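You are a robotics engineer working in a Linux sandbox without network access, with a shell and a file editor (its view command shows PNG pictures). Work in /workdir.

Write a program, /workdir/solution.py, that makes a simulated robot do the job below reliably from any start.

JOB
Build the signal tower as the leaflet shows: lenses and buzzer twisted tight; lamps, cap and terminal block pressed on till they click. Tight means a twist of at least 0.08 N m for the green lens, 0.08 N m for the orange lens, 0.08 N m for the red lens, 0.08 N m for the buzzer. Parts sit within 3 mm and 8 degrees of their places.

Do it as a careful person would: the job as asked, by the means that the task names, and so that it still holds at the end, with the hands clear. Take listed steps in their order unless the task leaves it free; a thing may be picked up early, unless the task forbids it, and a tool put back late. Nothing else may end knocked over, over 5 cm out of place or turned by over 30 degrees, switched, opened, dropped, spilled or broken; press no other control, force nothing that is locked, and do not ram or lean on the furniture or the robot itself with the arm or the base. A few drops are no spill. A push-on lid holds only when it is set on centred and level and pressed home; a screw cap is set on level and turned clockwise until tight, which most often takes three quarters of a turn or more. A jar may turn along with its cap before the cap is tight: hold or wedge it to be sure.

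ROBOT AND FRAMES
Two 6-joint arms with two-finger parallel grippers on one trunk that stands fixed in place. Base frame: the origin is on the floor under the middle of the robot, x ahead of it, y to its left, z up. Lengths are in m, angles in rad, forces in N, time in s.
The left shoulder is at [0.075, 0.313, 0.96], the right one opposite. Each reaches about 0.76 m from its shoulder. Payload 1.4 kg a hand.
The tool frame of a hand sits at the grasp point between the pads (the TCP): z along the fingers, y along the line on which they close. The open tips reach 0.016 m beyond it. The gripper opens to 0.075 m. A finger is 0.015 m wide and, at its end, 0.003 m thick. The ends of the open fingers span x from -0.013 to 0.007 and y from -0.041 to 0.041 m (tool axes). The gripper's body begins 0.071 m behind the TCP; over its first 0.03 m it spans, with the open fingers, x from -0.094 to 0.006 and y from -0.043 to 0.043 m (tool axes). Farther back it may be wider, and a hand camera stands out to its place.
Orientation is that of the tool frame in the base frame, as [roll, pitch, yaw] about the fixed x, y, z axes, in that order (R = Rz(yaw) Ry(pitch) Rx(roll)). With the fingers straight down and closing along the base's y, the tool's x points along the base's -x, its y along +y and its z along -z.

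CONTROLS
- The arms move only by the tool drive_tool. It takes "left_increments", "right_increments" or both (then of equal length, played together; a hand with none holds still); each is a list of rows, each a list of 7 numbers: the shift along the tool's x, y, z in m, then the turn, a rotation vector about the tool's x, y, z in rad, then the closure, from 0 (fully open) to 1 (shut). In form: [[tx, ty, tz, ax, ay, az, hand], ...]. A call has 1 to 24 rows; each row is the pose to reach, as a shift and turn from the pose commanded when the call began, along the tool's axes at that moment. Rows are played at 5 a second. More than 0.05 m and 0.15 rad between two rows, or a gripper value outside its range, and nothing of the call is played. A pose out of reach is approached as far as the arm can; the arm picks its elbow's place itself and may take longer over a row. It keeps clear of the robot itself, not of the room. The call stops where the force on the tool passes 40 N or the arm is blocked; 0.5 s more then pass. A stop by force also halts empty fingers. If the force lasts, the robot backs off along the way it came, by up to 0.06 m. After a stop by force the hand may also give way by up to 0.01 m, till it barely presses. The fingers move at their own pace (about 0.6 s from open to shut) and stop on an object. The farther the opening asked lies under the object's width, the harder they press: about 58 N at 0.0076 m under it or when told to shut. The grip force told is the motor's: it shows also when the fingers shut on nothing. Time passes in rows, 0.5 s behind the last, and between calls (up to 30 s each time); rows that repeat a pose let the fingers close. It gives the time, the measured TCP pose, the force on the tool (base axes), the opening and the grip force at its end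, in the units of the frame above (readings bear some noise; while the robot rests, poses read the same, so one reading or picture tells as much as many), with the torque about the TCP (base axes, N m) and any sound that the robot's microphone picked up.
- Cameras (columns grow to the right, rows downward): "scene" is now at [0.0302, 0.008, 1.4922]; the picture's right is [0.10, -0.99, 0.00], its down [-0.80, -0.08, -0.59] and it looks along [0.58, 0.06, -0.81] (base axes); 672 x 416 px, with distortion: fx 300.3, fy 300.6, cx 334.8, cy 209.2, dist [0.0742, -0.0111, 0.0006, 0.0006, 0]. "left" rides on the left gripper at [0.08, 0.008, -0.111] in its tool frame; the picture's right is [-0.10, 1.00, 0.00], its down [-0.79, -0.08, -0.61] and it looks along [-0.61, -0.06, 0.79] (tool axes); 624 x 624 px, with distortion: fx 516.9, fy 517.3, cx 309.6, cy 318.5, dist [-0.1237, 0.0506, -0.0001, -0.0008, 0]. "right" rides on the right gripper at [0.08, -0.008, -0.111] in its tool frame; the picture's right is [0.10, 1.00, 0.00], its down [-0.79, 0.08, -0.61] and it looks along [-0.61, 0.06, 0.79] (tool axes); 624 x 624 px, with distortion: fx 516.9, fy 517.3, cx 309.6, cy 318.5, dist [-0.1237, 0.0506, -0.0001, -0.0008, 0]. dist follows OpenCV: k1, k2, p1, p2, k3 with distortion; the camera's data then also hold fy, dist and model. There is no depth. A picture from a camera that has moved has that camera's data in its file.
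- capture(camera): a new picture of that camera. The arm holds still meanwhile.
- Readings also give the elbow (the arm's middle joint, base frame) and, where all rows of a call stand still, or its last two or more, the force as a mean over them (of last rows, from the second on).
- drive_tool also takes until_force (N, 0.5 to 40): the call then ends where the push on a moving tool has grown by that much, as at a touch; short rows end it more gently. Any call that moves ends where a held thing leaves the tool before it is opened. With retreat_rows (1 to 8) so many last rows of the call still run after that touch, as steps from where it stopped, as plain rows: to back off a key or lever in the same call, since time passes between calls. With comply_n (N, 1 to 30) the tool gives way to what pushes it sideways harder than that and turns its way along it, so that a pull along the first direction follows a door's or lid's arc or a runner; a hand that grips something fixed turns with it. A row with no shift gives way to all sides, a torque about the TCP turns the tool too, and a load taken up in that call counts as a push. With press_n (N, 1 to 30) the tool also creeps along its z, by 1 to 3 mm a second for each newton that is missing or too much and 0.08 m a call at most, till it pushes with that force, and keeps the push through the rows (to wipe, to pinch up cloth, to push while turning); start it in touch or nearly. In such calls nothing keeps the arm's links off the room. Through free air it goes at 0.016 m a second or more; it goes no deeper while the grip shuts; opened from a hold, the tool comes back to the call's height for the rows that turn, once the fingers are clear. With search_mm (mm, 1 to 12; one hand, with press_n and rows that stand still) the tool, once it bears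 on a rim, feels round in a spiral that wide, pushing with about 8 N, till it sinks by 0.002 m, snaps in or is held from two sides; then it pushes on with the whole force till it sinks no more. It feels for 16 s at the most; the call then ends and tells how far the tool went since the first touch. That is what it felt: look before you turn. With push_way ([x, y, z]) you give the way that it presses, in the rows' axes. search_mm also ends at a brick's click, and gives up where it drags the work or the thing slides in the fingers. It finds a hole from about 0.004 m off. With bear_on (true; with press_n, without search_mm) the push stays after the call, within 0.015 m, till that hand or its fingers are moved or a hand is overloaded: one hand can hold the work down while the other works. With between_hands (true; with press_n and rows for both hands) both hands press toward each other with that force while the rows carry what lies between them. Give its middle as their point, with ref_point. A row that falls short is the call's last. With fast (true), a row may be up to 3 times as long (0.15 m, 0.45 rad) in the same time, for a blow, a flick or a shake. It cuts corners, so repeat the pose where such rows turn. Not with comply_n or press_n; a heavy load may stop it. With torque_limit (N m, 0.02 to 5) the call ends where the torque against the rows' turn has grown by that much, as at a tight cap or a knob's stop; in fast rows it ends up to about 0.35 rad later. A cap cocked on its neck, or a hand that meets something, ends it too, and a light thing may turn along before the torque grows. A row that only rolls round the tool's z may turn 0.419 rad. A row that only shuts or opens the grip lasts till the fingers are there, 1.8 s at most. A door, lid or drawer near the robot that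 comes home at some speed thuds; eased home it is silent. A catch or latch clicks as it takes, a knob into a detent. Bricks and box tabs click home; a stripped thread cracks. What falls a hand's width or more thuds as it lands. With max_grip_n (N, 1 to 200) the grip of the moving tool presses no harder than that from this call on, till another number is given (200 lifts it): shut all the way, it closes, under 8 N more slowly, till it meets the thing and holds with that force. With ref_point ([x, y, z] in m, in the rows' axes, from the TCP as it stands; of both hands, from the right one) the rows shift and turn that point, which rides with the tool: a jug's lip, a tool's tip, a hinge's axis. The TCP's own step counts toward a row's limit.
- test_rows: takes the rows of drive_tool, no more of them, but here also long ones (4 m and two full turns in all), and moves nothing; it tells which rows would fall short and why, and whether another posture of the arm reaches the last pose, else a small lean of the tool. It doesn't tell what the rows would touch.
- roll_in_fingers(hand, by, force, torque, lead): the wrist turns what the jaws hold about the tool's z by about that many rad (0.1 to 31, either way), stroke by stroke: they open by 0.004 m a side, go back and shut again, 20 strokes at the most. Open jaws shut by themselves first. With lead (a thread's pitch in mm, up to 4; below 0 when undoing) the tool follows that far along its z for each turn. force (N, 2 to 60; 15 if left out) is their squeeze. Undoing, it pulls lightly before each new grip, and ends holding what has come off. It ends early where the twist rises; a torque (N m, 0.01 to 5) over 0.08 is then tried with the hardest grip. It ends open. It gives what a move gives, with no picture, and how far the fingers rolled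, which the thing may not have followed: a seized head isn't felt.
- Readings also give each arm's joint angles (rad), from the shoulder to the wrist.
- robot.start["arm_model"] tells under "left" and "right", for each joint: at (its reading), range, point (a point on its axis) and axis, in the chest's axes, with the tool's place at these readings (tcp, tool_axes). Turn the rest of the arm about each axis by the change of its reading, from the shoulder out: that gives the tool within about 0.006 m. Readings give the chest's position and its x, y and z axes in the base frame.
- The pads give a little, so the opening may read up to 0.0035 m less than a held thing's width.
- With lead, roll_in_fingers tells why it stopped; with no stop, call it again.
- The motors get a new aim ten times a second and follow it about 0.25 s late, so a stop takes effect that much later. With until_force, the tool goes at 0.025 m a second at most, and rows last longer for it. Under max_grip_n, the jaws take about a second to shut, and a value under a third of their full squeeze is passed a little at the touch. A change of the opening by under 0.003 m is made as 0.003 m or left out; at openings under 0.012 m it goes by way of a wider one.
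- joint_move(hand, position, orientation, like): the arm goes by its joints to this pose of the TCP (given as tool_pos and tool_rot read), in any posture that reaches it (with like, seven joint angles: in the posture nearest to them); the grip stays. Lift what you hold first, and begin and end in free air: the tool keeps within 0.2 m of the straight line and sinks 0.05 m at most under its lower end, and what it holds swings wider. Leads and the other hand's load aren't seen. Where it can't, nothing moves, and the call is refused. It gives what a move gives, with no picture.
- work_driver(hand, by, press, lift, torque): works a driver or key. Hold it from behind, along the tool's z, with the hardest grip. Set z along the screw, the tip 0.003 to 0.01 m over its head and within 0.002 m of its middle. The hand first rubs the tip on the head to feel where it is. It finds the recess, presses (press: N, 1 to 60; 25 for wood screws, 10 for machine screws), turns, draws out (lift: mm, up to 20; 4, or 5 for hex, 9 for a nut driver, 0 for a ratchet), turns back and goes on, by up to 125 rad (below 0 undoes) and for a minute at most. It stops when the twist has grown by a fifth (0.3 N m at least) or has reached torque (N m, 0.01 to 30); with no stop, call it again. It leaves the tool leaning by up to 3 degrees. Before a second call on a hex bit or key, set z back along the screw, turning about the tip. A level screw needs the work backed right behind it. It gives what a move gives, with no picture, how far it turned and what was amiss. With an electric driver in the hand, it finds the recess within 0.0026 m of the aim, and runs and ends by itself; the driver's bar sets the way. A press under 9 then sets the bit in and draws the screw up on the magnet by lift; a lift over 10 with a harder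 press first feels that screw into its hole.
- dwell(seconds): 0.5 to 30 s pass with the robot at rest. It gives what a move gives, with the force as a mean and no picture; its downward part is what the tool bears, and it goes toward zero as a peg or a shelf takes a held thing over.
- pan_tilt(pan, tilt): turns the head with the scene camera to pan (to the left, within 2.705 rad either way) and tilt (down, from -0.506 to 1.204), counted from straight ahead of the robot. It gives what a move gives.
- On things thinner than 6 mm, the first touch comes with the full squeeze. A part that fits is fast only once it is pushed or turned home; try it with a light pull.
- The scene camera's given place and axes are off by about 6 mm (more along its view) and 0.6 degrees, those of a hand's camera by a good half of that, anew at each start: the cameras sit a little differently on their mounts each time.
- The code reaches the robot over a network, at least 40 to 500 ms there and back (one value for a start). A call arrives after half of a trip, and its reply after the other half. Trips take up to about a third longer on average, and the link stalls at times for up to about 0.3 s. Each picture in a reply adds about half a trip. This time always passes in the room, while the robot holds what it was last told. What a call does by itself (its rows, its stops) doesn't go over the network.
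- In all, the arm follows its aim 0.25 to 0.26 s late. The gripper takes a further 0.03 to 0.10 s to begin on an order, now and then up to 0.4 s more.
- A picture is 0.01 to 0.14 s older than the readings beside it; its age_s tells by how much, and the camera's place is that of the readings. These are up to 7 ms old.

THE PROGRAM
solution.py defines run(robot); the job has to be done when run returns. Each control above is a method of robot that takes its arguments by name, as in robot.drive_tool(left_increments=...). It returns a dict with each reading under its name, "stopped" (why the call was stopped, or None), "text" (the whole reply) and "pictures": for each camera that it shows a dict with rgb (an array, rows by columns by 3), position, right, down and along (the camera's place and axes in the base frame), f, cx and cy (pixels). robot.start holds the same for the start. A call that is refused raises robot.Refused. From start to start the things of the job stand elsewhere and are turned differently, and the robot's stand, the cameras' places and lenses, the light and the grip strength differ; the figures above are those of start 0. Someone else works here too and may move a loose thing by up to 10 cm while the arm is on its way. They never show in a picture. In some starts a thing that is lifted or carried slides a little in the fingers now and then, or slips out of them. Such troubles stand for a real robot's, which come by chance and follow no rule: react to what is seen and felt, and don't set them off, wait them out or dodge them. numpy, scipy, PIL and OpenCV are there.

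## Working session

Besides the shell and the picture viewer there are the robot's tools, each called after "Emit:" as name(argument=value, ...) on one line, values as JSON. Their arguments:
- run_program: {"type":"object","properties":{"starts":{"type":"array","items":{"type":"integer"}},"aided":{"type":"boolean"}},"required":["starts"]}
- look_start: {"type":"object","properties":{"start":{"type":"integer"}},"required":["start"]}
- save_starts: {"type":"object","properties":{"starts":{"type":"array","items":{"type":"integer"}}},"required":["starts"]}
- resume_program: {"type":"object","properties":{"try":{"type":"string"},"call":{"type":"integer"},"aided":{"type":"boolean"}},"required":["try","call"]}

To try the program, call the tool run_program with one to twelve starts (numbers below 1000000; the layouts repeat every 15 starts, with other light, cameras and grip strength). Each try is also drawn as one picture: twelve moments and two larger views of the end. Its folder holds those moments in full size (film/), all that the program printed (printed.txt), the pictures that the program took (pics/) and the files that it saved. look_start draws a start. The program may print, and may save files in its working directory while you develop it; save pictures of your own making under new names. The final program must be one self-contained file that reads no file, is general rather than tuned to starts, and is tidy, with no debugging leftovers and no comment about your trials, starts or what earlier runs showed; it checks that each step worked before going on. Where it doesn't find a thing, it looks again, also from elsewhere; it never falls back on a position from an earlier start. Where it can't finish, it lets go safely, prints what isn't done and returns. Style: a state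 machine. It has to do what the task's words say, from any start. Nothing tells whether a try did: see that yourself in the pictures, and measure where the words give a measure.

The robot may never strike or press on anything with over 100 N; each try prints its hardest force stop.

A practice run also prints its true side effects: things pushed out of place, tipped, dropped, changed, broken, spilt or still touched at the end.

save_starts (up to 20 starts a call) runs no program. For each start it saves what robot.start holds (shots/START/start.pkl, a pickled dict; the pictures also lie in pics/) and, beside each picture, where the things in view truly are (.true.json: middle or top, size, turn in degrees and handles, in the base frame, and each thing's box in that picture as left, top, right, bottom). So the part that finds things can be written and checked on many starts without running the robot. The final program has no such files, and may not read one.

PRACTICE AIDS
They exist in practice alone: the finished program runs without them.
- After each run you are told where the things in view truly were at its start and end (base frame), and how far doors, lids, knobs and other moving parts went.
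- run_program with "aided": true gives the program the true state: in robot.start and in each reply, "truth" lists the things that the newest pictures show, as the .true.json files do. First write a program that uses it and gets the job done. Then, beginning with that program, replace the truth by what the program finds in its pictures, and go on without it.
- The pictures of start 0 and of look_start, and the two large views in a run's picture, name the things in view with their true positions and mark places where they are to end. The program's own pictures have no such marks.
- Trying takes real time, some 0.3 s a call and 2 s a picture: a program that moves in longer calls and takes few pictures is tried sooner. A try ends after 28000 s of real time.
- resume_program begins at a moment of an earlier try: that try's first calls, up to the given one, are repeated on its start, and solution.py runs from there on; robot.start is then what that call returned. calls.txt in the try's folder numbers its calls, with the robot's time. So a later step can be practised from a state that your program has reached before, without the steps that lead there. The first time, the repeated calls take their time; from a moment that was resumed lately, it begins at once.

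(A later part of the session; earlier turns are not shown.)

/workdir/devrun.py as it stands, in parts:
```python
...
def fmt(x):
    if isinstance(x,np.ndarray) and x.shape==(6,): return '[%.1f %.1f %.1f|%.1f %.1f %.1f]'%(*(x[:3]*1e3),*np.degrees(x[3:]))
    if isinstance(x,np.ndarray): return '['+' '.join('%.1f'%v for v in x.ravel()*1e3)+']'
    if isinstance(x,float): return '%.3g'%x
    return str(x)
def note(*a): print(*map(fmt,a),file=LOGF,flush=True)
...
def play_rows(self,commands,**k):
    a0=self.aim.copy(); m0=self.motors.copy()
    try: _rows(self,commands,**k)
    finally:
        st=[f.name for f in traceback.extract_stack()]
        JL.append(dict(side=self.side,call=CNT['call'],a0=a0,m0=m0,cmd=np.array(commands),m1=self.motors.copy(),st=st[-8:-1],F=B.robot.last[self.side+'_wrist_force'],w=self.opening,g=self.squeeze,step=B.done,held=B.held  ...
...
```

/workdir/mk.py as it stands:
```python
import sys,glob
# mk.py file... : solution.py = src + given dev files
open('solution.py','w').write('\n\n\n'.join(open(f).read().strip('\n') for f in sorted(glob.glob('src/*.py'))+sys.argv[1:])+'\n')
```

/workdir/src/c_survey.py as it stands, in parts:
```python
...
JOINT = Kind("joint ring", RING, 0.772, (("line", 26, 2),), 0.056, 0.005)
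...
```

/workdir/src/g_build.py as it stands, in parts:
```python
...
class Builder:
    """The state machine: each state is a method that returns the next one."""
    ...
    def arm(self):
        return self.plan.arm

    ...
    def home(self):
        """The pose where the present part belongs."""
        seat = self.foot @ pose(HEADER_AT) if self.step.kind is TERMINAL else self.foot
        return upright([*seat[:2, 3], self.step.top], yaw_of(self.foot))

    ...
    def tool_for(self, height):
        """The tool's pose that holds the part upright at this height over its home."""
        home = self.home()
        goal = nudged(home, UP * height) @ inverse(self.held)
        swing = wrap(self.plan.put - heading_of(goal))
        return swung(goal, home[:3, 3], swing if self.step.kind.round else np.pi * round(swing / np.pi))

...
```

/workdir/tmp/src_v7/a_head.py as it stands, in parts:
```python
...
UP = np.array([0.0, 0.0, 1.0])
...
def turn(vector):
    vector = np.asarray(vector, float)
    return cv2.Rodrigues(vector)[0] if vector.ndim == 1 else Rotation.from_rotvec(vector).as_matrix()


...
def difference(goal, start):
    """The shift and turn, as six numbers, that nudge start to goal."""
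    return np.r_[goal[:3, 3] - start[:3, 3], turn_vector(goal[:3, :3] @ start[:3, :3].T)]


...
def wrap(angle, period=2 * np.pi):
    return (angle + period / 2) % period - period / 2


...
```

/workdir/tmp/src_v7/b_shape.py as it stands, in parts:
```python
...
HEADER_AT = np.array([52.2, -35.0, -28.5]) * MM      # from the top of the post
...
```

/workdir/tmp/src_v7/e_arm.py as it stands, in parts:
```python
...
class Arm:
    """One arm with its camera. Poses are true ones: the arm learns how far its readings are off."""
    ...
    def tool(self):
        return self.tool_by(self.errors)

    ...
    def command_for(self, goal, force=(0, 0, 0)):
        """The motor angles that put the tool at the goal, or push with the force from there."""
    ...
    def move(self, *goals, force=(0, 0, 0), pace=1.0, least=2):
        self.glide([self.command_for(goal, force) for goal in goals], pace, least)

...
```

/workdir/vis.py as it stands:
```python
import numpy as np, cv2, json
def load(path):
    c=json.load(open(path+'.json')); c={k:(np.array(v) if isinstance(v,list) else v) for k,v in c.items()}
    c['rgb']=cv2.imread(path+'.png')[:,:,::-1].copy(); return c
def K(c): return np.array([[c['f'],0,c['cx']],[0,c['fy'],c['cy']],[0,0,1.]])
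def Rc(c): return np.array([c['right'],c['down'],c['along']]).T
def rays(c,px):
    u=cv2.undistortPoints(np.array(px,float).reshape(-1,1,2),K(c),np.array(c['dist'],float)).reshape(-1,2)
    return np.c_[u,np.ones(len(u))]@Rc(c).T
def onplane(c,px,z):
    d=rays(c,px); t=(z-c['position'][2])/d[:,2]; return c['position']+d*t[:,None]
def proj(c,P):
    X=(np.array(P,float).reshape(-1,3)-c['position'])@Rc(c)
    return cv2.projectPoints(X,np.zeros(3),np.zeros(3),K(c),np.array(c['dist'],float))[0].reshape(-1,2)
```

View /workdir/tmp/a.png

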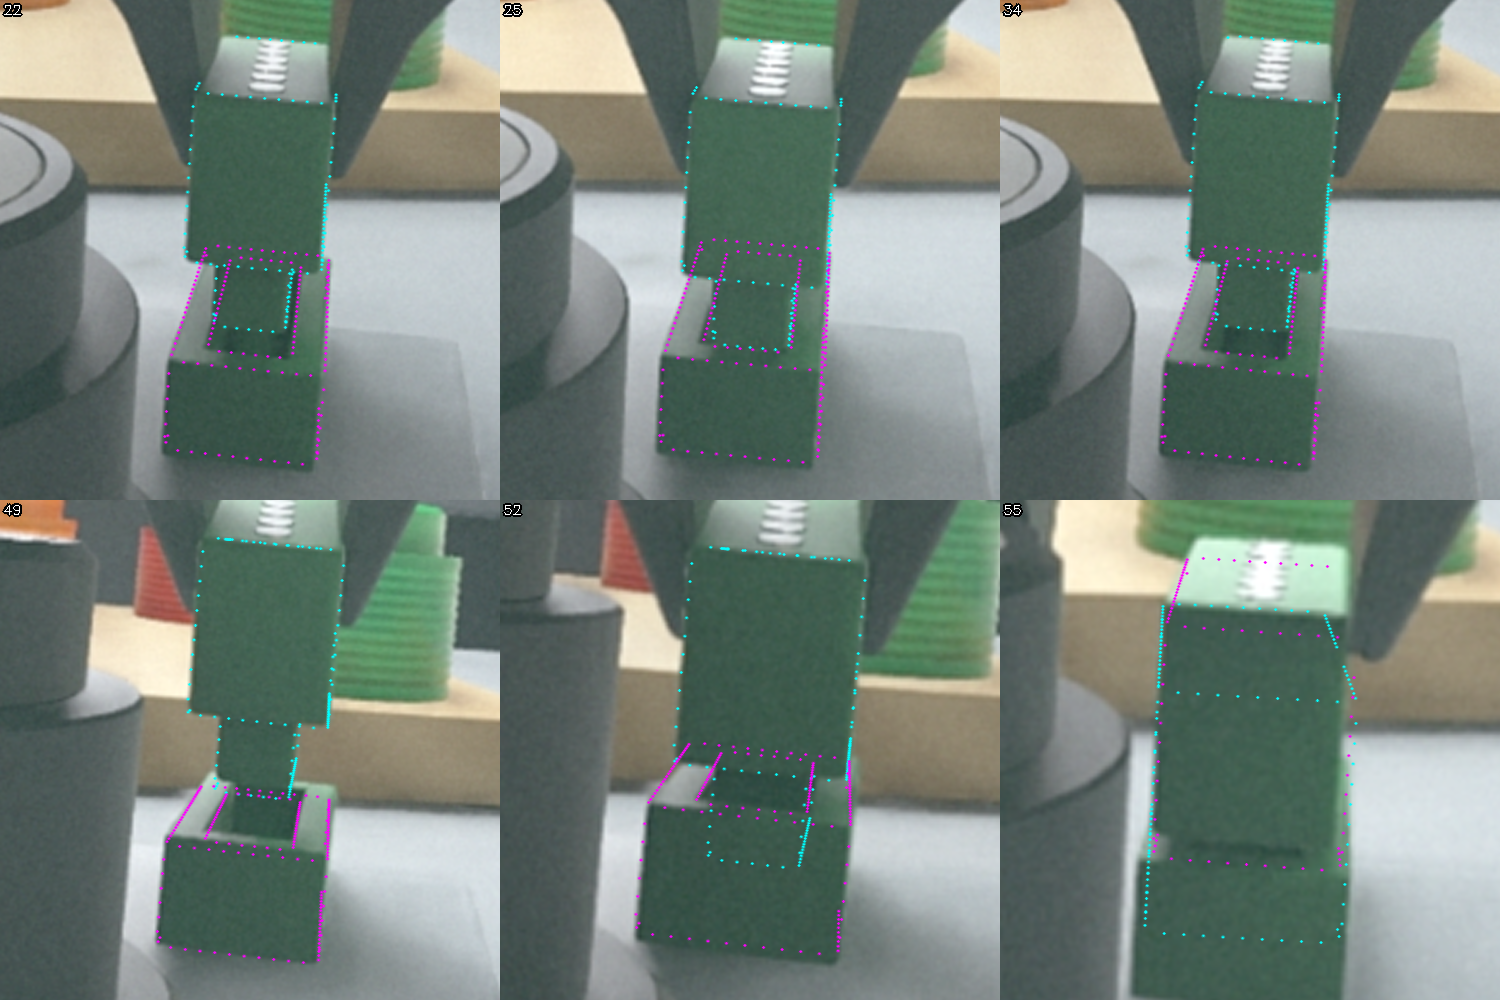

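```bash
cd /workdir && cat > t60.py <<'E'
from dv import *
import re
rows=[]
for d in sorted(glob.glob('runs/02[3-9]*')+glob.glob('runs/03*')):
    if not os.path.exists(d+'/joints.pkl'): continue
    JL,ch=pickle.load(open(d+'/joints.pkl','rb'))
    L=open(d+'/dev.txt').read().split('\n'); step=None; w=0; slides=0
    pushes=[j for j in JL if 'push' in j['st'] and j['step']==0]; k=0; plan=None
    for l in L:
        if l.startswith('##'): step=int(l.split()[2])
        if step!=0: continue
        if l.startswith('  plan'): plan=l.split()
        if l.startswith('## seat'): slides=0
        if 'slide ' in l: slides+=1
        m=re.match(r'\s+seat \[(.*)\|',l)
        if m: seat=[float(x) for x in m.group(1).split()]
        m=re.match(r'\s+push (\d+) (\w+) \[(.*)\|(.*?)\] F \[(.*)\] Tz (\S+) w (\S+)',l)
        if m and k<len(pushes):
            j=pushes[k]; k+=1; h=turn(UP*float(plan[4])).T
            p=h@np.array([float(x) for x in m.group(3).split()]); F=h@np.array(eval(m.group(5)))
            rows.append((m.group(2)=='True',d[5:],int(d.split('start')[1])%15,plan[1][0],float(plan[2]),float(m.group(7))*1e3,j['m0'][2],slides,int(m.group(1)),h@np.array(seat),p,F))
for r in sorted(rows,key=lambda r:(r[0],r[5]>20,r[6])):
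    if not r[0] or (r[5]<20 and (r[6]<0.85 or r[7])): print('%d %-13s L%-2d %s p%.2f w%.0f elb %.2f sl%d F%d seat'%r[:9],r[9].round(1),'push',r[10].round(1),'F',r[11].round(0))
print(len(rows), sum(r[0] for r in rows), 'narrow',sum(r[5]<20 for r in rows), sum(r[0] and r[5]<20 for r in rows))
E
python3 t60.py
```

```text
0 036_start124  L4  r p0.75 w13 elb 0.95 sl2 F19 seat [ 0.6 -0.3  4.5] push [-0.1  1.8  6.1] F [-10.   4.   2.]
0 036_start124  L4  r p0.75 w13 elb 0.96 sl3 F24 seat [0.7 0.5 4.3] push [-0.5  1.2  6.8] F [-2.  2.  0.]
0 029_start73   L13 r p0.80 w13 elb 1.13 sl3 F24 seat [-3.1  0.9  5.1] push [-1.7  0.6  6.7] F [-5.  2.  1.]
0 028_start73   L13 r p0.80 w13 elb 1.13 sl3 F19 seat [-3.6  1.   5.5] push [ 2.6 -0.6  8.6] F [ 6. -0. -1.]
0 029_start73   L13 r p0.80 w13 elb 1.13 sl3 F19 seat [-3.7 -0.6  5. ] push [-2.1 -0.4  6.4] F [-5. -0.  2.]
0 035_start124  L4  r p0.75 w13 elb 1.43 sl0 F19 seat [-1.7 -0.   4. ] push [-0.2 -0.9  0.9] F [ 6. -4. -2.]
0 036_start124  L4  r p0.75 w13 elb 1.44 sl0 F29 seat [-0.4 -0.3  1.6] push [3.5 0.3 1. ] F [-9.  4.  8.]
0 026_start71   L11 r p0.75 w33 elb 1.01 sl2 F19 seat [0.1 0.1 0.4] push [-0.   0.6  2.1] F [-3.  2. -0.]
0 036_start142  L7  r p0.35 w33 elb 1.16 sl0 F19 seat [ 0.2 -0.3  4.4] push [0.2 0.  6.7] F [-0. -4. -0.]
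1 034_start111  L6  r p0.65 w13 elb 1.01 sl2 F19 seat [ 0.8 -0.1  0.7] push [0.1 0.1 0.3] F [-6. -3. -1.]
1 026_start63   L3  r p0.80 w13 elb 1.05 sl3 F19 seat [-3.3  0.   5.7] push [-0.9 -0.8  0.9] F [-4. -2.  0.]
1 028_start73   L13 r p0.80 w13 elb 1.06 sl3 F24 seat [-2.6  0.3  3.9] push [-3.2  1.   0.7] F [-10.   1.  -0.]
1 023_start48   L3  r p0.75 w13 elb 1.07 sl3 F19 seat [-2.7 -0.1  2.5] push [-2.1  0.8  1.2] F [ 9.  6. -2.]
1 034_start108  L3  r p0.75 w13 elb 1.07 sl2 F19 seat [-2.2 -0.   3.9] push [-1.5  0.5  0.9] F [-4. -5.  0.]
1 029_start73   L13 r p0.80 w13 elb 1.07 sl3 F29 seat [-2.1  2.9  5. ] push [-2.1  3.6 -0.8] F [-13.   1.   8.]
1 035_start125  L5  l p0.35 w13 elb 1.09 sl2 F19 seat [-1.4 -0.   4.6] push [-1.8  0.5  1.2] F [ 1.  0. -1.]
1 023_start51   L6  r p0.65 w13 elb 1.09 sl3 F19 seat [-2.  -0.4  1.2] push [-1.4  1.4  1.1] F [ 8.  4. -1.]
1 023_start49   L4  r p0.75 w13 elb 1.11 sl3 F19 seat [-1.9  2.   1.6] push [-1.1  1.4  1.5] F [ 5. -3. -1.]
1 033_start103  L13 r p0.80 w13 elb 1.12 sl3 F19 seat [-4.4  0.8  3.1] push [-2.7  1.4  0.7] F [-6. -0.  0.]
1 034_start118  L13 r p0.80 w13 elb 1.13 sl3 F19 seat [-4.3  0.7  3.7] push [-3.1  0.9  0.6] F [-3.  0.  0.]
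1 036_start133  L13 r p0.80 w13 elb 1.14 sl2 F19 seat [-1.6  0.2  2.6] push [-0.9 -0.1  0.3] F [ 2. -0. -2.]
1 027_start63   L3  r p0.80 w13 elb 1.14 sl3 F19 seat [-1.9 -0.6  4.4] push [-0.7 -1.1  0.3] F [4. 3. 0.]
1 033_start96   L6  r p0.65 w13 elb 1.15 sl2 F19 seat [-1.3 -0.6  3.3] push [-0.2  0.3  0.1] F [ 0.  0. -0.]
1 034_start109  L4  r p0.75 w13 elb 1.19 sl2 F19 seat [-3.1  1.2  4.9] push [-1.6 -0.1  0.7] F [ 2. -2. -0.]
1 035_start130  L10 l p0.35 w13 elb 1.85 sl2 F19 seat [-2.4  0.4  6. ] push [-1.8  0.9  1.1] F [ 2.  2. -1.]
1 034_start115  L10 l p0.35 w13 elb 1.88 sl2 F19 seat [-2.7  0.   3.2] push [-0.2 -0.5  0. ] F [ 0.  3. -1.]
1 036_start134  L14 l p0.35 w13 elb 2.00 sl2 F19 seat [-1.5 -0.3  4.6] push [-0.6  0.2  0.8] F [-0. -1. -0.]
1 028_start74   L14 l p0.35 w13 elb 2.03 sl2 F19 seat [-2.9 -0.2  6.4] push [-1.3  0.1  1.1] F [-0.  0. -1.]
1 035_start120  L0  l p0.80 w13 elb 2.15 sl2 F19 seat [-0.5 -0.3  1.7] push [-1.  -0.7  1. ] F [ 2.  2. -2.]
1 027_start60   L0  l p0.80 w13 elb 2.16 sl3 F19 seat [-4.4 -0.4  6. ] push [-3.1 -0.3  0.7] F [-2. -0.  2.]
1 036_start135  L0  l p0.80 w13 elb 2.17 sl3 F19 seat [-0.9  0.8  1.5] push [-1.4  0.1  1.3] F [2. 1. 1.]
1 026_start60   L0  l p0.80 w13 elb 2.19 sl3 F19 seat [-3.8 -0.4  6.6] push [-2.7 -0.5  1.4] F [-2. -1.  1.]
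1 024_start45   L0  l p0.80 w13 elb 2.19 sl3 F19 seat [-3.1  0.1  2.5] push [-1.8  0.1  1.2] F [-1. -0.  0.]
1 025_start60   L0  l p0.80 w13 elb 2.38 sl3 F19 seat [-3.5 -0.2  6.2] push [-2.4  0.4  0.8] F [ 0. -1.  5.]
1 028_start75   L0  l p0.80 w13 elb 2.46 sl3 F19 seat [-3.3 -0.   6.2] push [-2.5 -0.7  0.3] F [-0.  1.  1.]
95 86 narrow 50 43
```

```bash
cd /workdir && cat > exp8.py <<'E'
def hs(b,tag):
    a=b.arm; r=b.robot.last; s=a.side; h=turn(UP*b.plan.put).T
    d=difference(a.tool@b.held,b.tool_for(0)@b.held)
    note('   >>',tag,np.r_[h@d[:3],h@d[3:]],'F',(h@np.array(r[s+'_wrist_force'])).round(1).tolist(),'dq',np.degrees(a.aim-a.motors).round(1).tolist(),a.heard)
def push(self,goal,force):
    self.heard=''; hs(B,'before')
    for f in (0,3,6,9,12,15,18,21,24,27,30):
        try: self.play_rows([self.command_for(goal,-UP*f)]*3)
        except Setback as e: note('stop',e); break
        hs(B,'push %d'%f)
        if 'snap' in self.heard: break
    self.move(goal,least=6); hs(B,'after')
    return 'snap' in self.heard
Arm.push=push
def PREP(b):
    b.steps=b.steps[:1]; b.ATTEMPTS=2
    k=b.needed; b.needed=lambda kind: max(k(kind), 4 if kind is JOINT else 1)
    b.all_in_reach=lambda: True
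E
python3 mk.py devrun.py exp8.py && python3 -c "import solution"
```

```text
(no output)
```

Emit:
run_program(starts=[124,73,109,142])

```text
start 124: the program ran to its end; ended at 470 s after 195 calls; force stops 0; side effects: none; picture: runs/037_start124/film.png
truly, at the start (base frame, m): tower foot middle [0.422, 0.141, 0.765], turned 67.0 degrees; joint ring middle [0.407, -0.098, 0.769], turned -107.0 degrees; joint ring middle [0.356, -0.266, 0.769], turned -107.0 degrees; joint ring middle [0.483, -0.121, 0.769], turned -107.0 degrees; joint ring middle [0.433, -0.289, 0.769], turned -107.0 degrees; green lamp middle [0.397, 0.518, 0.774], turned -97.0 degrees; green lens middle [0.54, 0.324, 0.781], turned -97.0 degrees; orange lamp middle [0.376, 0.344, 0.774], turned -97.0 degrees; orange lens middle [0.466, 0.421, 0.781], turned -97.0 degrees; red lamp middle [0.386, 0.431, 0.774], turned -97.0 degrees; red lens middle [0.561, 0.498, 0.781], turned -97.0 degrees; buzzer middle [0.565, -0.145, 0.776], turned -107.0 degrees; tower cap middle [0.514, -0.314, 0.767], turned -107.0 degrees; terminal block middle [0.382, -0.182, 0.765], turned -107.0 degrees; tower fittings board middle [0.458, -0.205, 0.753], turned -107.0 degrees; tower parts board middle [0.466, 0.421, 0.75], turned -97.0 degrees
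truly, at the end (base frame, m): tower foot middle [0.422, 0.141, 0.765], turned 67.0 degrees; joint ring middle [0.407, -0.098, 0.769], turned -107.0 degrees; joint ring middle [0.356, -0.266, 0.769], turned -107.0 degrees; joint ring middle [0.483, -0.121, 0.769], turned -107.0 degrees; joint ring middle [0.433, -0.289, 0.769], turned -107.0 degrees; green lamp middle [0.397, 0.518, 0.774], turned -97.0 degrees; green lens middle [0.54, 0.324, 0.781], turned -97.0 degrees; orange lamp middle [0.376, 0.344, 0.774], turned -97.0 degrees; orange lens middle [0.466, 0.421, 0.781], turned -97.0 degrees; red lamp middle [0.386, 0.431, 0.774], turned -97.0 degrees; red lens middle [0.561, 0.498, 0.781], turned -97.0 degrees; buzzer middle [0.565, -0.145, 0.776], turned -107.0 degrees; tower cap middle [0.514, -0.314, 0.767], turned -107.0 degrees; terminal block middle [0.359, -0.191, 0.773], turned -114.0 degrees; tower fittings board middle [0.458, -0.205, 0.753], turned -107.0 degrees; tower parts board middle [0.466, 0.421, 0.75], turned -97.0 degrees
terminal block: its place is out of reach as it is held
terminal block: it isn't home
terminal block: its place is out of reach as it is held
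terminal block: it isn't home
Not done: terminal block

start 73: the program ran to its end; ended at 208 s after 105 calls; force stops 0; side effects: none; picture: runs/037_start73/film.png
truly, at the start (base frame, m): tower foot middle [0.57, 0.03, 0.765], turned 36.0 degrees; joint ring middle [0.464, -0.145, 0.769], turned -113.0 degrees; joint ring middle [0.394, -0.306, 0.769], turned -113.0 degrees; joint ring middle [0.538, -0.177, 0.769], turned -113.0 degrees; joint ring middle [0.468, -0.338, 0.769], turned -113.0 degrees; green lamp middle [0.421, 0.371, 0.774], turned -79.0 degrees; green lens middle [0.617, 0.231, 0.781], turned -79.0 degrees; orange lamp middle [0.455, 0.199, 0.774], turned -79.0 degrees; orange lens middle [0.517, 0.3, 0.781], turned -79.0 degrees; red lamp middle [0.438, 0.285, 0.774], turned -79.0 degrees; red lens middle [0.583, 0.403, 0.781], turned -79.0 degrees; buzzer middle [0.615, -0.21, 0.776], turned -113.0 degrees; tower cap middle [0.545, -0.372, 0.767], turned -113.0 degrees; terminal block middle [0.429, -0.225, 0.765], turned -113.0 degrees; tower parts board middle [0.517, 0.3, 0.75], turned -79.0 degrees; tower fittings board middle [0.502, -0.257, 0.753], turned -113.0 degrees
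truly, at the end (base frame, m): tower foot middle [0.57, 0.03, 0.765], turned 36.0 degrees; joint ring middle [0.464, -0.145, 0.769], turned -113.0 degrees; joint ring middle [0.394, -0.306, 0.769], turned -113.0 degrees; joint ring middle [0.538, -0.177, 0.769], turned -113.0 degrees; joint ring middle [0.468, -0.338, 0.769], turned -113.0 degrees; green lamp middle [0.421, 0.371, 0.774], turned -79.0 degrees; green lens middle [0.617, 0.231, 0.781], turned -79.0 degrees; orange lamp middle [0.455, 0.199, 0.774], turned -79.0 degrees; orange lens middle [0.517, 0.3, 0.781], turned -79.0 degrees; red lamp middle [0.438, 0.285, 0.774], turned -79.0 degrees; red lens middle [0.583, 0.403, 0.781], turned -79.0 degrees; buzzer middle [0.615, -0.21, 0.776], turned -113.0 degrees; tower cap middle [0.545, -0.372, 0.767], turned -113.0 degrees; terminal block middle [0.428, -0.226, 0.765], turned -113.0 degrees; tower fittings board middle [0.502, -0.257, 0.753], turned -113.0 degrees; tower parts board middle [0.517, 0.3, 0.75], turned -79.0 degrees
terminal block: it isn't home
terminal block: it isn't home
Not done: terminal block

start 109: the program ran to its end; ended at 314 s after 147 calls; force stops 0; side effects: none; picture: runs/037_start109/film.png
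truly, at the start (base frame, m): tower foot middle [0.422, 0.141, 0.765], turned 67.0 degrees; joint ring middle [0.407, -0.098, 0.769], turned -107.0 degrees; joint ring middle [0.356, -0.266, 0.769], turned -107.0 degrees; joint ring middle [0.483, -0.121, 0.769], turned -107.0 degrees; joint ring middle [0.433, -0.289, 0.769], turned -107.0 degrees; green lamp middle [0.397, 0.518, 0.774], turned -97.0 degrees; green lens middle [0.54, 0.324, 0.781], turned -97.0 degrees; orange lamp middle [0.376, 0.344, 0.774], turned -97.0 degrees; orange lens middle [0.466, 0.421, 0.781], turned -97.0 degrees; red lamp middle [0.386, 0.431, 0.774], turned -97.0 degrees; red lens middle [0.561, 0.498, 0.781], turned -97.0 degrees; buzzer middle [0.565, -0.145, 0.776], turned -107.0 degrees; tower cap middle [0.514, -0.314, 0.767], turned -107.0 degrees; terminal block middle [0.382, -0.182, 0.765], turned -107.0 degrees; tower parts board middle [0.466, 0.421, 0.75], turned -97.0 degrees; tower fittings board middle [0.458, -0.205, 0.753], turned -107.0 degrees
truly, at the end (base frame, m): tower foot middle [0.422, 0.141, 0.765], turned 67.0 degrees; joint ring middle [0.407, -0.098, 0.769], turned -107.0 degrees; joint ring middle [0.356, -0.266, 0.769], turned -107.0 degrees; joint ring middle [0.483, -0.121, 0.769], turned -107.0 degrees; joint ring middle [0.433, -0.289, 0.769], turned -107.0 degrees; green lamp middle [0.397, 0.518, 0.774], turned -97.0 degrees; green lens middle [0.54, 0.324, 0.781], turned -97.0 degrees; orange lamp middle [0.376, 0.344, 0.774], turned -97.0 degrees; orange lens middle [0.466, 0.421, 0.781], turned -97.0 degrees; red lamp middle [0.386, 0.431, 0.774], turned -97.0 degrees; red lens middle [0.561, 0.498, 0.781], turned -97.0 degrees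; buzzer middle [0.565, -0.145, 0.776], turned -107.0 degrees; tower cap middle [0.514, -0.314, 0.767], turned -107.0 degrees; terminal block middle [0.398, -0.196, 0.767], turned -116.0 degrees; tower fittings board middle [0.458, -0.205, 0.753], turned -107.0 degrees; tower parts board middle [0.466, 0.421, 0.75], turned -97.0 degrees
terminal block: it isn't home
terminal block: it isn't home
Not done: terminal block

start 142: the program ran to its end; ended at 203 s after 88 calls; force stops 0; side effects: none; picture: runs/037_start142/film.png
truly, at the start (base frame, m): tower foot middle [0.522, 0.024, 0.765], turned -128.0 degrees; joint ring middle [0.451, -0.171, 0.769], turned -94.0 degrees; joint ring middle [0.439, -0.347, 0.769], turned -94.0 degrees; joint ring middle [0.531, -0.177, 0.769], turned -94.0 degrees; joint ring middle [0.518, -0.352, 0.769], turned -94.0 degrees; green lamp middle [0.426, 0.4, 0.774], turned -71.0 degrees; green lens middle [0.639, 0.287, 0.781], turned -71.0 degrees; orange lamp middle [0.483, 0.233, 0.774], turned -71.0 degrees; orange lens middle [0.53, 0.343, 0.781], turned -71.0 degrees; red lamp middle [0.455, 0.317, 0.774], turned -71.0 degrees; red lens middle [0.582, 0.453, 0.781], turned -71.0 degrees; buzzer middle [0.616, -0.183, 0.776], turned -94.0 degrees; tower cap middle [0.604, -0.358, 0.767], turned -94.0 degrees; terminal block middle [0.445, -0.259, 0.765], turned -94.0 degrees; tower parts board middle [0.53, 0.343, 0.75], turned -71.0 degrees; tower fittings board middle [0.525, -0.265, 0.753], turned -94.0 degrees
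truly, at the end (base frame, m): tower foot middle [0.487, -0.023, 0.765], turned -128.0 degrees; joint ring middle [0.451, -0.171, 0.769], turned -94.0 degrees; joint ring middle [0.439, -0.347, 0.769], turned -94.0 degrees; joint ring middle [0.531, -0.177, 0.769], turned -94.0 degrees; joint ring middle [0.518, -0.352, 0.769], turned -94.0 degrees; green lamp middle [0.426, 0.4, 0.774], turned -71.0 degrees; green lens middle [0.639, 0.287, 0.781], turned -71.0 degrees; orange lamp middle [0.483, 0.233, 0.774], turned -71.0 degrees; orange lens middle [0.53, 0.343, 0.781], turned -71.0 degrees; red lamp middle [0.455, 0.317, 0.774], turned -71.0 degrees; red lens middle [0.582, 0.453, 0.781], turned -71.0 degrees; buzzer middle [0.616, -0.183, 0.776], turned -94.0 degrees; tower cap middle [0.604, -0.358, 0.767], turned -94.0 degrees; terminal block middle [0.428, -0.043, 0.768], turned -128.0 degrees; tower fittings board middle [0.525, -0.265, 0.753], turned -94.0 degrees; tower parts board middle [0.53, 0.343, 0.75], turned -71.0 degrees
terminal block: the tower isn't where it was
The tower is built.
```

```bash
cd /workdir && for s in 124 73 109 142; do echo == $s; grep ">>\|slide\|  seat\|stop \|line_up \[\|back_off \[" runs/037_start$s/dev.txt | cut -c1-150; done
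```

```text
== 124
    line_up [0.4 0.1 11.5|-0.2 0.5 -0.9] F [1.6, 0.3, -0.4] Tz 0.01 w 0.013 54
    slide False 3 [-0.3 1.0 3.6]
    slide False 0 [-0.3 1.0 3.6]
    slide False 0 [-0.3 1.0 3.6]
    seat [-1.0 0.1 3.6|-0.7 1.0 0.3] F [-1.8, -0.3, 3.4] Tz 0.07 w 0.013 53.6
   >> before [-0.3 1.0 3.6|0.7 1.0 0.3] F [-0.9, 1.6, 3.4] dq [-0.0, 1.4, 0.9, 1.5, 0.8, -0.1] 
   >> push 0 [1.6 -0.1 5.9|-0.0 -0.1 0.2] F [0.8, -1.1, 0.4] dq [-0.0, 0.3, 0.4, -0.6, 0.2, 0.1] 
   >> push 3 [-0.0 1.2 1.2|-0.2 0.2 0.0] F [0.4, 0.1, 2.8] dq [-0.2, 1.3, 0.7, 2.9, 0.0, 0.1] 
   >> push 6 [-0.3 1.7 -1.3|-0.2 0.3 0.2] F [-1.4, 0.5, 5.3] dq [-0.1, 2.2, 1.5, 6.0, 0.5, 0.2] 
   >> push 9 [-0.9 2.2 -3.0|-0.2 0.5 0.4] F [3.5, -0.5, 6.6] dq [-0.1, 3.4, 2.4, 8.7, 1.0, 0.4] 
stop the right arm stopped: stopped in row 3 (right hand): the arm was blocked; the commanded pose is now the measured one
   >> after [0.5 1.0 0.3|-0.6 0.0 0.4] F [2.4, -0.7, -0.9] dq [-0.2, -0.2, -0.1, 0.3, -0.2, 0.6] 
    back_off [-0.5 1.6 3.7|-0.4 0.5 0.8] F [2.5, 2.3, -2.7] Tz 0.04 w 0.013 54.2
    line_up [0.5 0.1 12.6|-0.3 1.0 0.2] F [5.6, 6.6, -3.7] Tz -0.08 w 0.013 54.3
    seat [-0.5 -2.1 4.5|-0.7 0.6 -0.1] F [0.6, 1.9, 2.3] Tz -0.02 w 0.013 53.7
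   >> before [-2.2 -0.3 4.5|0.3 0.9 -0.1] F [2.0, 0.1, 2.3] dq [0.1, 0.8, 0.8, 2.4, 0.4, 0.0] 
   >> push 0 [0.8 -1.4 8.0|-0.2 -0.0 -0.1] F [-2.1, 1.1, 1.7] dq [0.0, 0.4, 0.0, -0.3, -0.2, 0.1] 
   >> push 3 [-1.5 0.3 3.2|0.3 0.6 0.0] F [0.3, -0.1, 3.2] dq [0.1, 1.4, 0.7, 2.1, 0.5, 0.0] 
   >> push 6 [-1.8 0.1 -0.4|0.2 0.6 -0.1] F [1.0, 1.0, 4.2] dq [0.0, 2.2, 1.3, 5.6, 0.7, 0.0] 
   >> push 9 [-2.1 0.7 -2.6|0.2 0.9 -0.4] F [2.1, -0.5, 7.5] dq [-0.1, 3.3, 2.1, 8.4, 0.8, -0.1] 
stop the right arm stopped: stopped in row 3 (right hand): the arm was blocked; the commanded pose is now the measured one
   >> after [-0.1 0.3 0.9|0.0 -0.0 -0.4] F [-0.3, 0.4, 0.4] dq [-0.1, -0.1, -0.3, 0.5, -0.3, -0.3] 
    back_off [-1.7 -0.9 6.2|-0.9 0.2 -0.4] F [-0.2, 0.8, -1.9] Tz -0.03 w 0.013 54.2
== 73
    line_up [-0.2 -0.7 10.6|-0.3 0.3 -0.0] F [-2.5, -1.0, -0.4] Tz 0.01 w 0.0131 57
    seat [-1.6 -1.0 4.5|-0.3 0.8 -0.1] F [-2.0, -2.0, 1.6] Tz 0.01 w 0.0131 56.8
   >> before [-1.9 0.2 4.5|0.2 0.8 -0.1] F [-2.8, -0.4, 1.6] dq [-0.0, 1.2, 0.4, 2.1, 0.2, -0.1] 
   >> push 0 [0.8 -0.5 7.4|-0.0 0.1 -0.2] F [-3.0, -0.5, 0.8] dq [-0.0, 0.5, -0.2, -0.3, -0.1, -0.0] 
   >> push 3 [-0.9 0.6 4.5|0.2 0.7 0.1] F [-0.1, 0.1, 2.1] dq [0.0, 1.5, 0.9, 1.5, 0.4, 0.0] 
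   >> push 6 [-1.4 0.4 2.7|0.3 1.0 -0.1] F [0.3, 0.4, 5.5] dq [-0.1, 2.6, 1.9, 3.8, 0.4, -0.2] 
   >> push 9 [-2.1 0.7 0.8|0.4 1.0 -0.2] F [-1.2, 0.0, 7.5] dq [-0.0, 3.9, 2.3, 6.7, 0.6, -0.3] 
   >> push 12 [-3.0 1.6 -1.7|0.7 1.1 -0.1] F [1.4, 0.5, 11.5] dq [-0.1, 5.1, 2.9, 9.3, 1.0, -0.4] 
stop the right arm stopped: stopped in row 3 (right hand): the arm was blocked; the commanded pose is now the measured one
   >> after [-0.6 0.6 4.9|0.4 0.4 -0.1] F [-2.8, 0.9, 4.1] dq [0.0, 0.2, 0.6, -1.3, 0.2, -0.3] 
    back_off [-1.2 -0.7 6.6|-0.5 0.9 -0.1] F [-8.9, -6.0, 0.4] Tz 0.07 w 0.0131 56.9
    line_up [0.4 -0.2 12.2|1.1 0.2 0.2] F [-2.6, -1.2, -1.1] Tz 0.01 w 0.0131 57.4
    seat [-0.2 -1.3 4.7|-0.5 1.7 -0.1] F [1.1, 0.4, 3.9] Tz -0.03 w 0.0131 57.1
   >> before [-0.9 -0.9 4.7|0.7 1.7 -0.1] F [1.1, -0.3, 3.9] dq [-0.0, 0.0, 1.6, 1.3, 0.4, -0.4] 
   >> push 0 [0.7 -1.0 6.8|0.5 1.2 -0.1] F [-0.0, 0.1, 1.1] dq [-0.1, -0.8, 0.9, -1.3, 0.1, -0.4] 
   >> push 3 [-0.8 -0.4 4.5|0.7 1.7 -0.1] F [0.1, -0.5, 3.4] dq [-0.1, 0.3, 1.9, 0.6, 0.4, -0.5] 
   >> push 6 [-1.3 -0.5 2.6|0.7 1.6 -0.3] F [-0.7, 0.2, 6.2] dq [-0.1, 1.7, 2.1, 3.9, 0.4, -0.6] 
   >> push 9 [-1.5 -0.1 1.1|0.9 1.9 -0.3] F [7.7, -1.2, 7.4] dq [0.0, 2.8, 3.3, 6.0, 0.6, -0.8] 
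   >> push 12 [-3.0 0.4 -1.9|1.0 2.1 -0.3] F [0.5, 0.3, 11.5] dq [-0.0, 4.0, 3.7, 8.8, 0.8, -0.9] 
stop the right arm stopped: stopped in row 3 (right hand): the arm was blocked; the commanded pose is now the measured one
   >> after [-0.1 -0.3 5.4|0.3 0.8 -0.3] F [0.3, -1.2, 2.8] dq [0.1, -0.2, 1.7, -2.3, 0.0, -0.4] 
    back_off [-0.3 -0.6 6.6|-0.0 0.6 -0.3] F [2.4, 1.1, 0.0] Tz -0.05 w 0.0131 56.9
== 109
    line_up [-0.4 -0.5 10.3|-0.4 0.2 -0.2] F [-0.4, -0.5, -0.6] Tz 0.01 w 0.013 53.8
    slide True 7 [-0.3 0.2 4.4]
    slide False 5 [-3.4 0.2 4.8]
    slide False 0 [-3.4 0.2 4.8]
    seat [-1.3 -3.2 4.8|1.3 -0.9 0.3] F [3.1, 3.0, 0.9] Tz 0.01 w 0.013 54.2
   >> before [-3.4 0.2 4.8|-0.5 -1.5 0.3] F [3.8, -2.1, 0.9] dq [-0.2, 0.7, 0.9, 4.2, 0.5, -0.0] 
   >> push 0 [-0.8 0.0 6.3|0.2 -0.1 -0.0] F [-2.3, -0.2, 1.5] dq [0.1, 0.6, -0.2, -0.5, 0.2, -0.1] 
   >> push 3 [-1.2 0.3 5.2|0.4 0.5 0.1] F [-2.3, 2.0, 4.2] dq [0.1, 1.5, 1.5, 0.6, 0.6, 0.0] 
   >> push 6 [-1.3 0.8 4.2|0.6 0.5 0.1] F [4.8, -3.0, 7.5] dq [0.1, 2.6, 2.3, 2.8, 1.0, -0.0] 
   >> push 9 [-2.7 1.3 2.3|0.5 0.4 0.1] F [-8.3, 4.1, 10.2] dq [0.1, 4.2, 2.0, 6.0, 1.3, 0.0] 
   >> push 12 [-3.1 2.2 0.8|0.9 0.9 0.2] F [-4.4, 0.7, 12.1] dq [0.1, 5.0, 3.6, 7.1, 1.7, -0.1] 
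stop the right arm stopped: stopped in row 3 (right hand): the arm was blocked; the commanded pose is now the measured one
   >> after [-0.8 0.5 5.6|0.6 0.3 0.0] F [-4.5, 2.1, 2.1] dq [0.1, 0.2, 0.6, -1.4, 0.4, -0.2] 
    back_off [-1.4 -0.1 7.0|-0.9 0.3 -0.4] F [1.9, 1.3, -0.8] Tz 0.01 w 0.013 54.3
    line_up [0.4 0.4 11.1|-1.3 0.8 0.2] F [0.3, 1.7, -1.0] Tz 0.03 w 0.0129 53.6
    seat [0.1 -0.3 4.8|-1.1 0.6 -0.1] F [0.8, -0.6, 1.3] Tz 0.05 w 0.0129 54.2
   >> before [-0.3 -0.2 4.8|0.2 1.2 -0.1] F [-0.3, -0.9, 1.3] dq [-0.2, 0.6, 0.4, 2.4, -0.1, 0.0] 
   >> push 0 [0.7 0.0 5.5|0.3 0.9 -0.1] F [-1.0, 0.6, 0.5] dq [-0.1, -0.2, -0.3, -0.4, -0.2, -0.1] 
   >> push 3 [0.3 0.3 3.3|0.3 0.8 0.0] F [2.1, -1.7, 2.8] dq [-0.1, 0.9, 0.1, 2.6, 0.2, -0.0] 
   >> push 6 [-0.5 0.3 1.7|0.2 1.0 -0.0] F [0.8, -0.1, 4.3] dq [-0.1, 2.1, 0.8, 5.0, 0.4, 0.0] 
   >> push 9 [-1.2 0.9 0.2|0.2 1.2 0.1] F [-2.0, 1.0, 7.9] dq [-0.2, 3.3, 1.5, 7.3, 0.9, 0.2] 
stop the right arm stopped: stopped in row 3 (right hand): the arm was blocked; the commanded pose is now the measured one
   >> after [1.2 0.6 3.7|-0.2 -0.0 0.4] F [1.4, -0.7, 0.8] dq [-0.1, 0.0, 0.4, -0.3, 0.1, 0.3] 
    back_off [-0.2 1.9 4.1|-1.3 0.7 0.3] F [0.3, 1.2, -1.9] Tz 0.12 w 0.0129 53.8
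== 142
    line_up [0.2 -0.6 10.4|0.1 0.5 -0.1] F [0.6, 0.1, -0.3] Tz -0.01 w 0.033 56.9
    slide False 8 [-3.4 1.9 6.1]
    slide False 4 [1.8 -1.0 4.0]
    seat [1.0 -1.8 4.0|-0.1 0.3 0.1] F [-1.7, 0.0, 0.8] Tz -0.02 w 0.033 57.1
   >> before [1.8 -1.0 4.0|-0.2 0.2 0.1] F [-1.4, -0.9, 0.8] dq [-0.2, 0.8, 0.1, 0.3, -0.3, -0.2] 
   >> push 0 [1.0 0.0 3.8|0.0 0.1 -0.1] F [0.6, -0.8, 0.1] dq [0.2, 0.1, 0.3, -0.4, 0.1, 0.1] 
   >> push 3 [1.0 -0.6 0.1|-0.1 0.1 -0.3] F [0.7, 1.2, 2.9] dq [0.2, 0.6, 0.5, 0.3, -0.3, -0.1] 
   >> push 6 [0.3 -0.6 -0.7|-0.1 0.1 -0.3] F [0.9, 2.4, 5.5] dq [0.1, 1.4, 0.9, 0.6, -0.7, -0.2] 
   >> push 9 [-0.0 -1.0 -1.6|-0.2 0.1 -0.1] F [0.3, -1.9, 7.0] dq [0.1, 2.2, 1.4, 0.9, -1.1, -0.1] 
   >> push 12 [-0.7 -1.0 -2.6|-0.1 0.2 -0.1] F [0.3, -0.6, 10.1] dq [0.0, 3.1, 1.6, 1.6, -1.4, -0.1] 
   >> push 15 [-1.5 -1.2 -3.4|-0.1 0.5 -0.1] F [0.5, -2.7, 12.2] dq [0.1, 3.9, 2.1, 1.7, -1.5, -0.1] 
   >> push 18 [-1.9 -1.2 -5.2|-0.3 0.7 -0.1] F [0.2, -1.6, 14.5] dq [0.1, 4.5, 2.7, 1.9, -1.8, -0.1] heard: snap
   >> after [-0.0 0.2 -0.4|0.0 0.2 -0.2] F [0.1, -3.1, -2.1] dq [0.3, -0.3, 0.0, 0.3, 0.2, -0.1] heard: snap
```

```bash
cd /workdir && f=$(ls shots/*/pics/*scene.true.json | head -1); python3 -c "
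import json,sys
d=json.load(open('$f'))
print(type(d)); 
for t in (d if isinstance(d,list) else d.get('things',d)):
    if 'block' in str(t) or 'foot' in str(t): print(t)
"; grep -n truth exp*.py devlib.py | head
```

```text
<class 'dict'>
{'name': 'tower foot', 'centre': [0.528, 0.088, 0.765], 'size': [0.15, 0.12, 0.051], 'yaw': 159.0, 'tilt': 0, 'foot_top_z': [0.74, 0.791], 'box': [297, 193, 355, 246]}
{'name': 'joint ring', 'centre': [0.44, -0.107, 0.769], 'size': [0.056, 0.056, 0.005], 'yaw': -76.0, 'tilt': 0, 'foot_top_z': [0.767, 0.772], 'box': [384, 237, 404, 256]}
{'name': 'joint ring', 'centre': [0.483, -0.278, 0.769], 'size': [0.056, 0.056, 0.005], 'yaw': -76.0, 'tilt': 0, 'foot_top_z': [0.767, 0.772], 'box': [446, 228, 468, 247]}
{'name': 'joint ring', 'centre': [0.517, -0.088, 0.769], 'size': [0.056, 0.056, 0.005], 'yaw': -76.0, 'tilt': 0, 'foot_top_z': [0.767, 0.772], 'box': [377, 213, 396, 231]}
{'name': 'joint ring', 'centre': [0.561, -0.258, 0.769], 'size': [0.056, 0.056, 0.005], 'yaw': -76.0, 'tilt': 0, 'foot_top_z': [0.767, 0.772], 'box': [435, 206, 456, 223]}
{'name': 'green lamp', 'centre': [0.474, 0.488, 0.774], 'size': [0.026, 0.026, 0.046], 'yaw': -84.0, 'tilt': 0, 'foot_top_z': [0.751, 0.797], 'box': [178, 210, 193, 225]}
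{'name': 'green lens', 'centre': [0.657, 0.33, 0.781], 'size': [0.056, 0.056, 0.043], 'yaw': -84.0, 'tilt': 0, 'foot_top_z': [0.76, 0.803], 'box': [246, 164, 266, 185]}
{'name': 'orange lamp', 'centre': [0.492, 0.313, 0.774], 'size': [0.026, 0.026, 0.046], 'yaw': -84.0, 'tilt': 0, 'foot_top_z': [0.751, 0.797], 'box': [241, 209, 254, 224]}
{'name': 'orange lens', 'centre': [0.563, 0.409, 0.781], 'size': [0.056, 0.056, 0.043], 'yaw': -84.0, 'tilt': 0, 'foot_top_z': [0.76, 0.803], 'box': [212, 185, 234, 207]}
{'name': 'red lamp', 'centre': [0.483, 0.4, 0.774], 'size': [0.026, 0.026, 0.046], 'yaw': -84.0, 'tilt': 0, 'foot_top_z': [0.751, 0.797], 'box': [210, 210, 224, 224]}
{'name': 'red lens', 'centre': [0.638, 0.505, 0.781], 'size': [0.056, 0.056, 0.043], 'yaw': -84.0, 'tilt': 0, 'foot_top_z': [0.76, 0.803], 'box': [189, 164, 212, 185]}
{'name': 'buzzer', 'centre': [0.6, -0.067, 0.776], 'size': [0.056, 0.056, 0.032], 'yaw': -76.0, 'tilt': 0, 'foot_top_z': [0.76, 0.792], 'box': [370, 188, 390, 208]}
{'name': 'tower cap', 'centre': [0.643, -0.238, 0.767], 'size': [0.056, 0.056, 0.014], 'yaw': -76.0, 'tilt': 0, 'foot_top_z': [0.76, 0.774], 'box': [426, 184, 446, 201]}
{'name': 'terminal block', 'centre': [0.461, -0.192, 0.765], 'size': [0.034, 0.014, 0.026], 'yaw': -76.0, 'tilt': 0, 'foot_top_z': [0.752, 0.778], 'box': [418, 237, 433, 247]}
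{'name': 'tower fittings board', 'centre': [0.539, -0.173, 0.753], 'size': [0.26, 0.26, 0.027], 'yaw': -76.0, 'tilt': 0, 'foot_top_z': [0.74, 0.767], 'box': [362, 181, 478, 270]}
{'name': 'tower parts board', 'centre': [0.563, 0.409, 0.75], 'size': [0.26, 0.26, 0.02], 'yaw': -84.0, 'tilt': 0, 'foot_top_z': [0.74, 0.76], 'box': [168, 167, 273, 240]}
devlib.py:12:        s.truth={}
devlib.py:13:        for t in robot.start.get('truth',[]): s.truth.setdefault(t['name'],[]).append(t)
devlib.py:37:        s.log.append(dict(cam=c,tag=tag,pic=pic,read={k:v for k,v in s.last.items() if k not in('pictures',)},truth=r.get('truth')))
devlib.py:40:    def at(s,name,i=0): return np.array(s.truth[name][i]['centre'])
```

```bash
cd /workdir && cat > exp8.py <<'E'
def hs(b,tag):
    a=b.arm; r=b.robot.last; s=a.side; h=turn(UP*b.plan.put).T
    d=difference(a.tool@b.held,b.tool_for(0)@b.held)
    T={t['name']:t for t in b.robot.capture(camera=s).get('truth',[])}
    if 'tower foot' in T: b.tfoot=T['tower foot']
    tr=''
    if 'terminal block' in T:
        f=b.tfoot; k=T['terminal block']; home=np.array(f['centre'])+turn(UP*np.radians(f['yaw']))@HEADER_AT; home[2]=0.768
        tr='TRUE %s tilt %s yaw %.0f'%(fmt(h@(np.array(k['centre'])-home)),k['tilt'],np.degrees(wrap(np.radians(k['yaw']-f['yaw']),np.pi)))
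    note('   >>',tag,np.r_[h@d[:3],h@d[3:]],'F',(h@np.array(r[s+'_wrist_force'])).round(0).tolist(),tr,a.heard)
_p=Arm.push
def push(self,goal,force):
    self.heard=''
    for f in (3,9):
        self.play_rows([self.command_for(goal,-UP*f)]*3); hs(B,'push %d'%f)
    self.move(goal,least=4)
    r=_p(self,goal,force); hs(B,'after'); return r
Arm.push=push
_s=Arm.slide
def slide(self,goal,floor):
    r=_s(self,goal,floor); hs(B,'slide %s'%r); return r
Arm.slide=slide
_seat=Builder.seat
def seat(self):
    self.arm.heard=''; hs(self,'over'); return _seat(self)
Builder.seat=seat
_feel=Builder.feel_for_seat
def feel(self):
    hs(self,'down'); return _feel(self)
Builder.feel_for_seat=feel
_sh=Builder.see_held
def see_held(self,view):
    global locate
    l=locate; locate=lambda v,s,g,sh,*a: l(v,s,g,0.003,0.04,0.04)
    try: _sh(self,view)
    finally: locate=l
Builder.see_held=see_held
def PREP(b):
    b.steps=b.steps[:1]; b.ATTEMPTS=2
    k=b.needed; b.needed=lambda kind: max(k(kind), 4 if kind is JOINT else 1)
    b.all_in_reach=lambda: True
    b.give_up=lambda: None
E
python3 mk.py devrun.py exp8.py && python3 -c "import solution"
```

```text
(no output)
```

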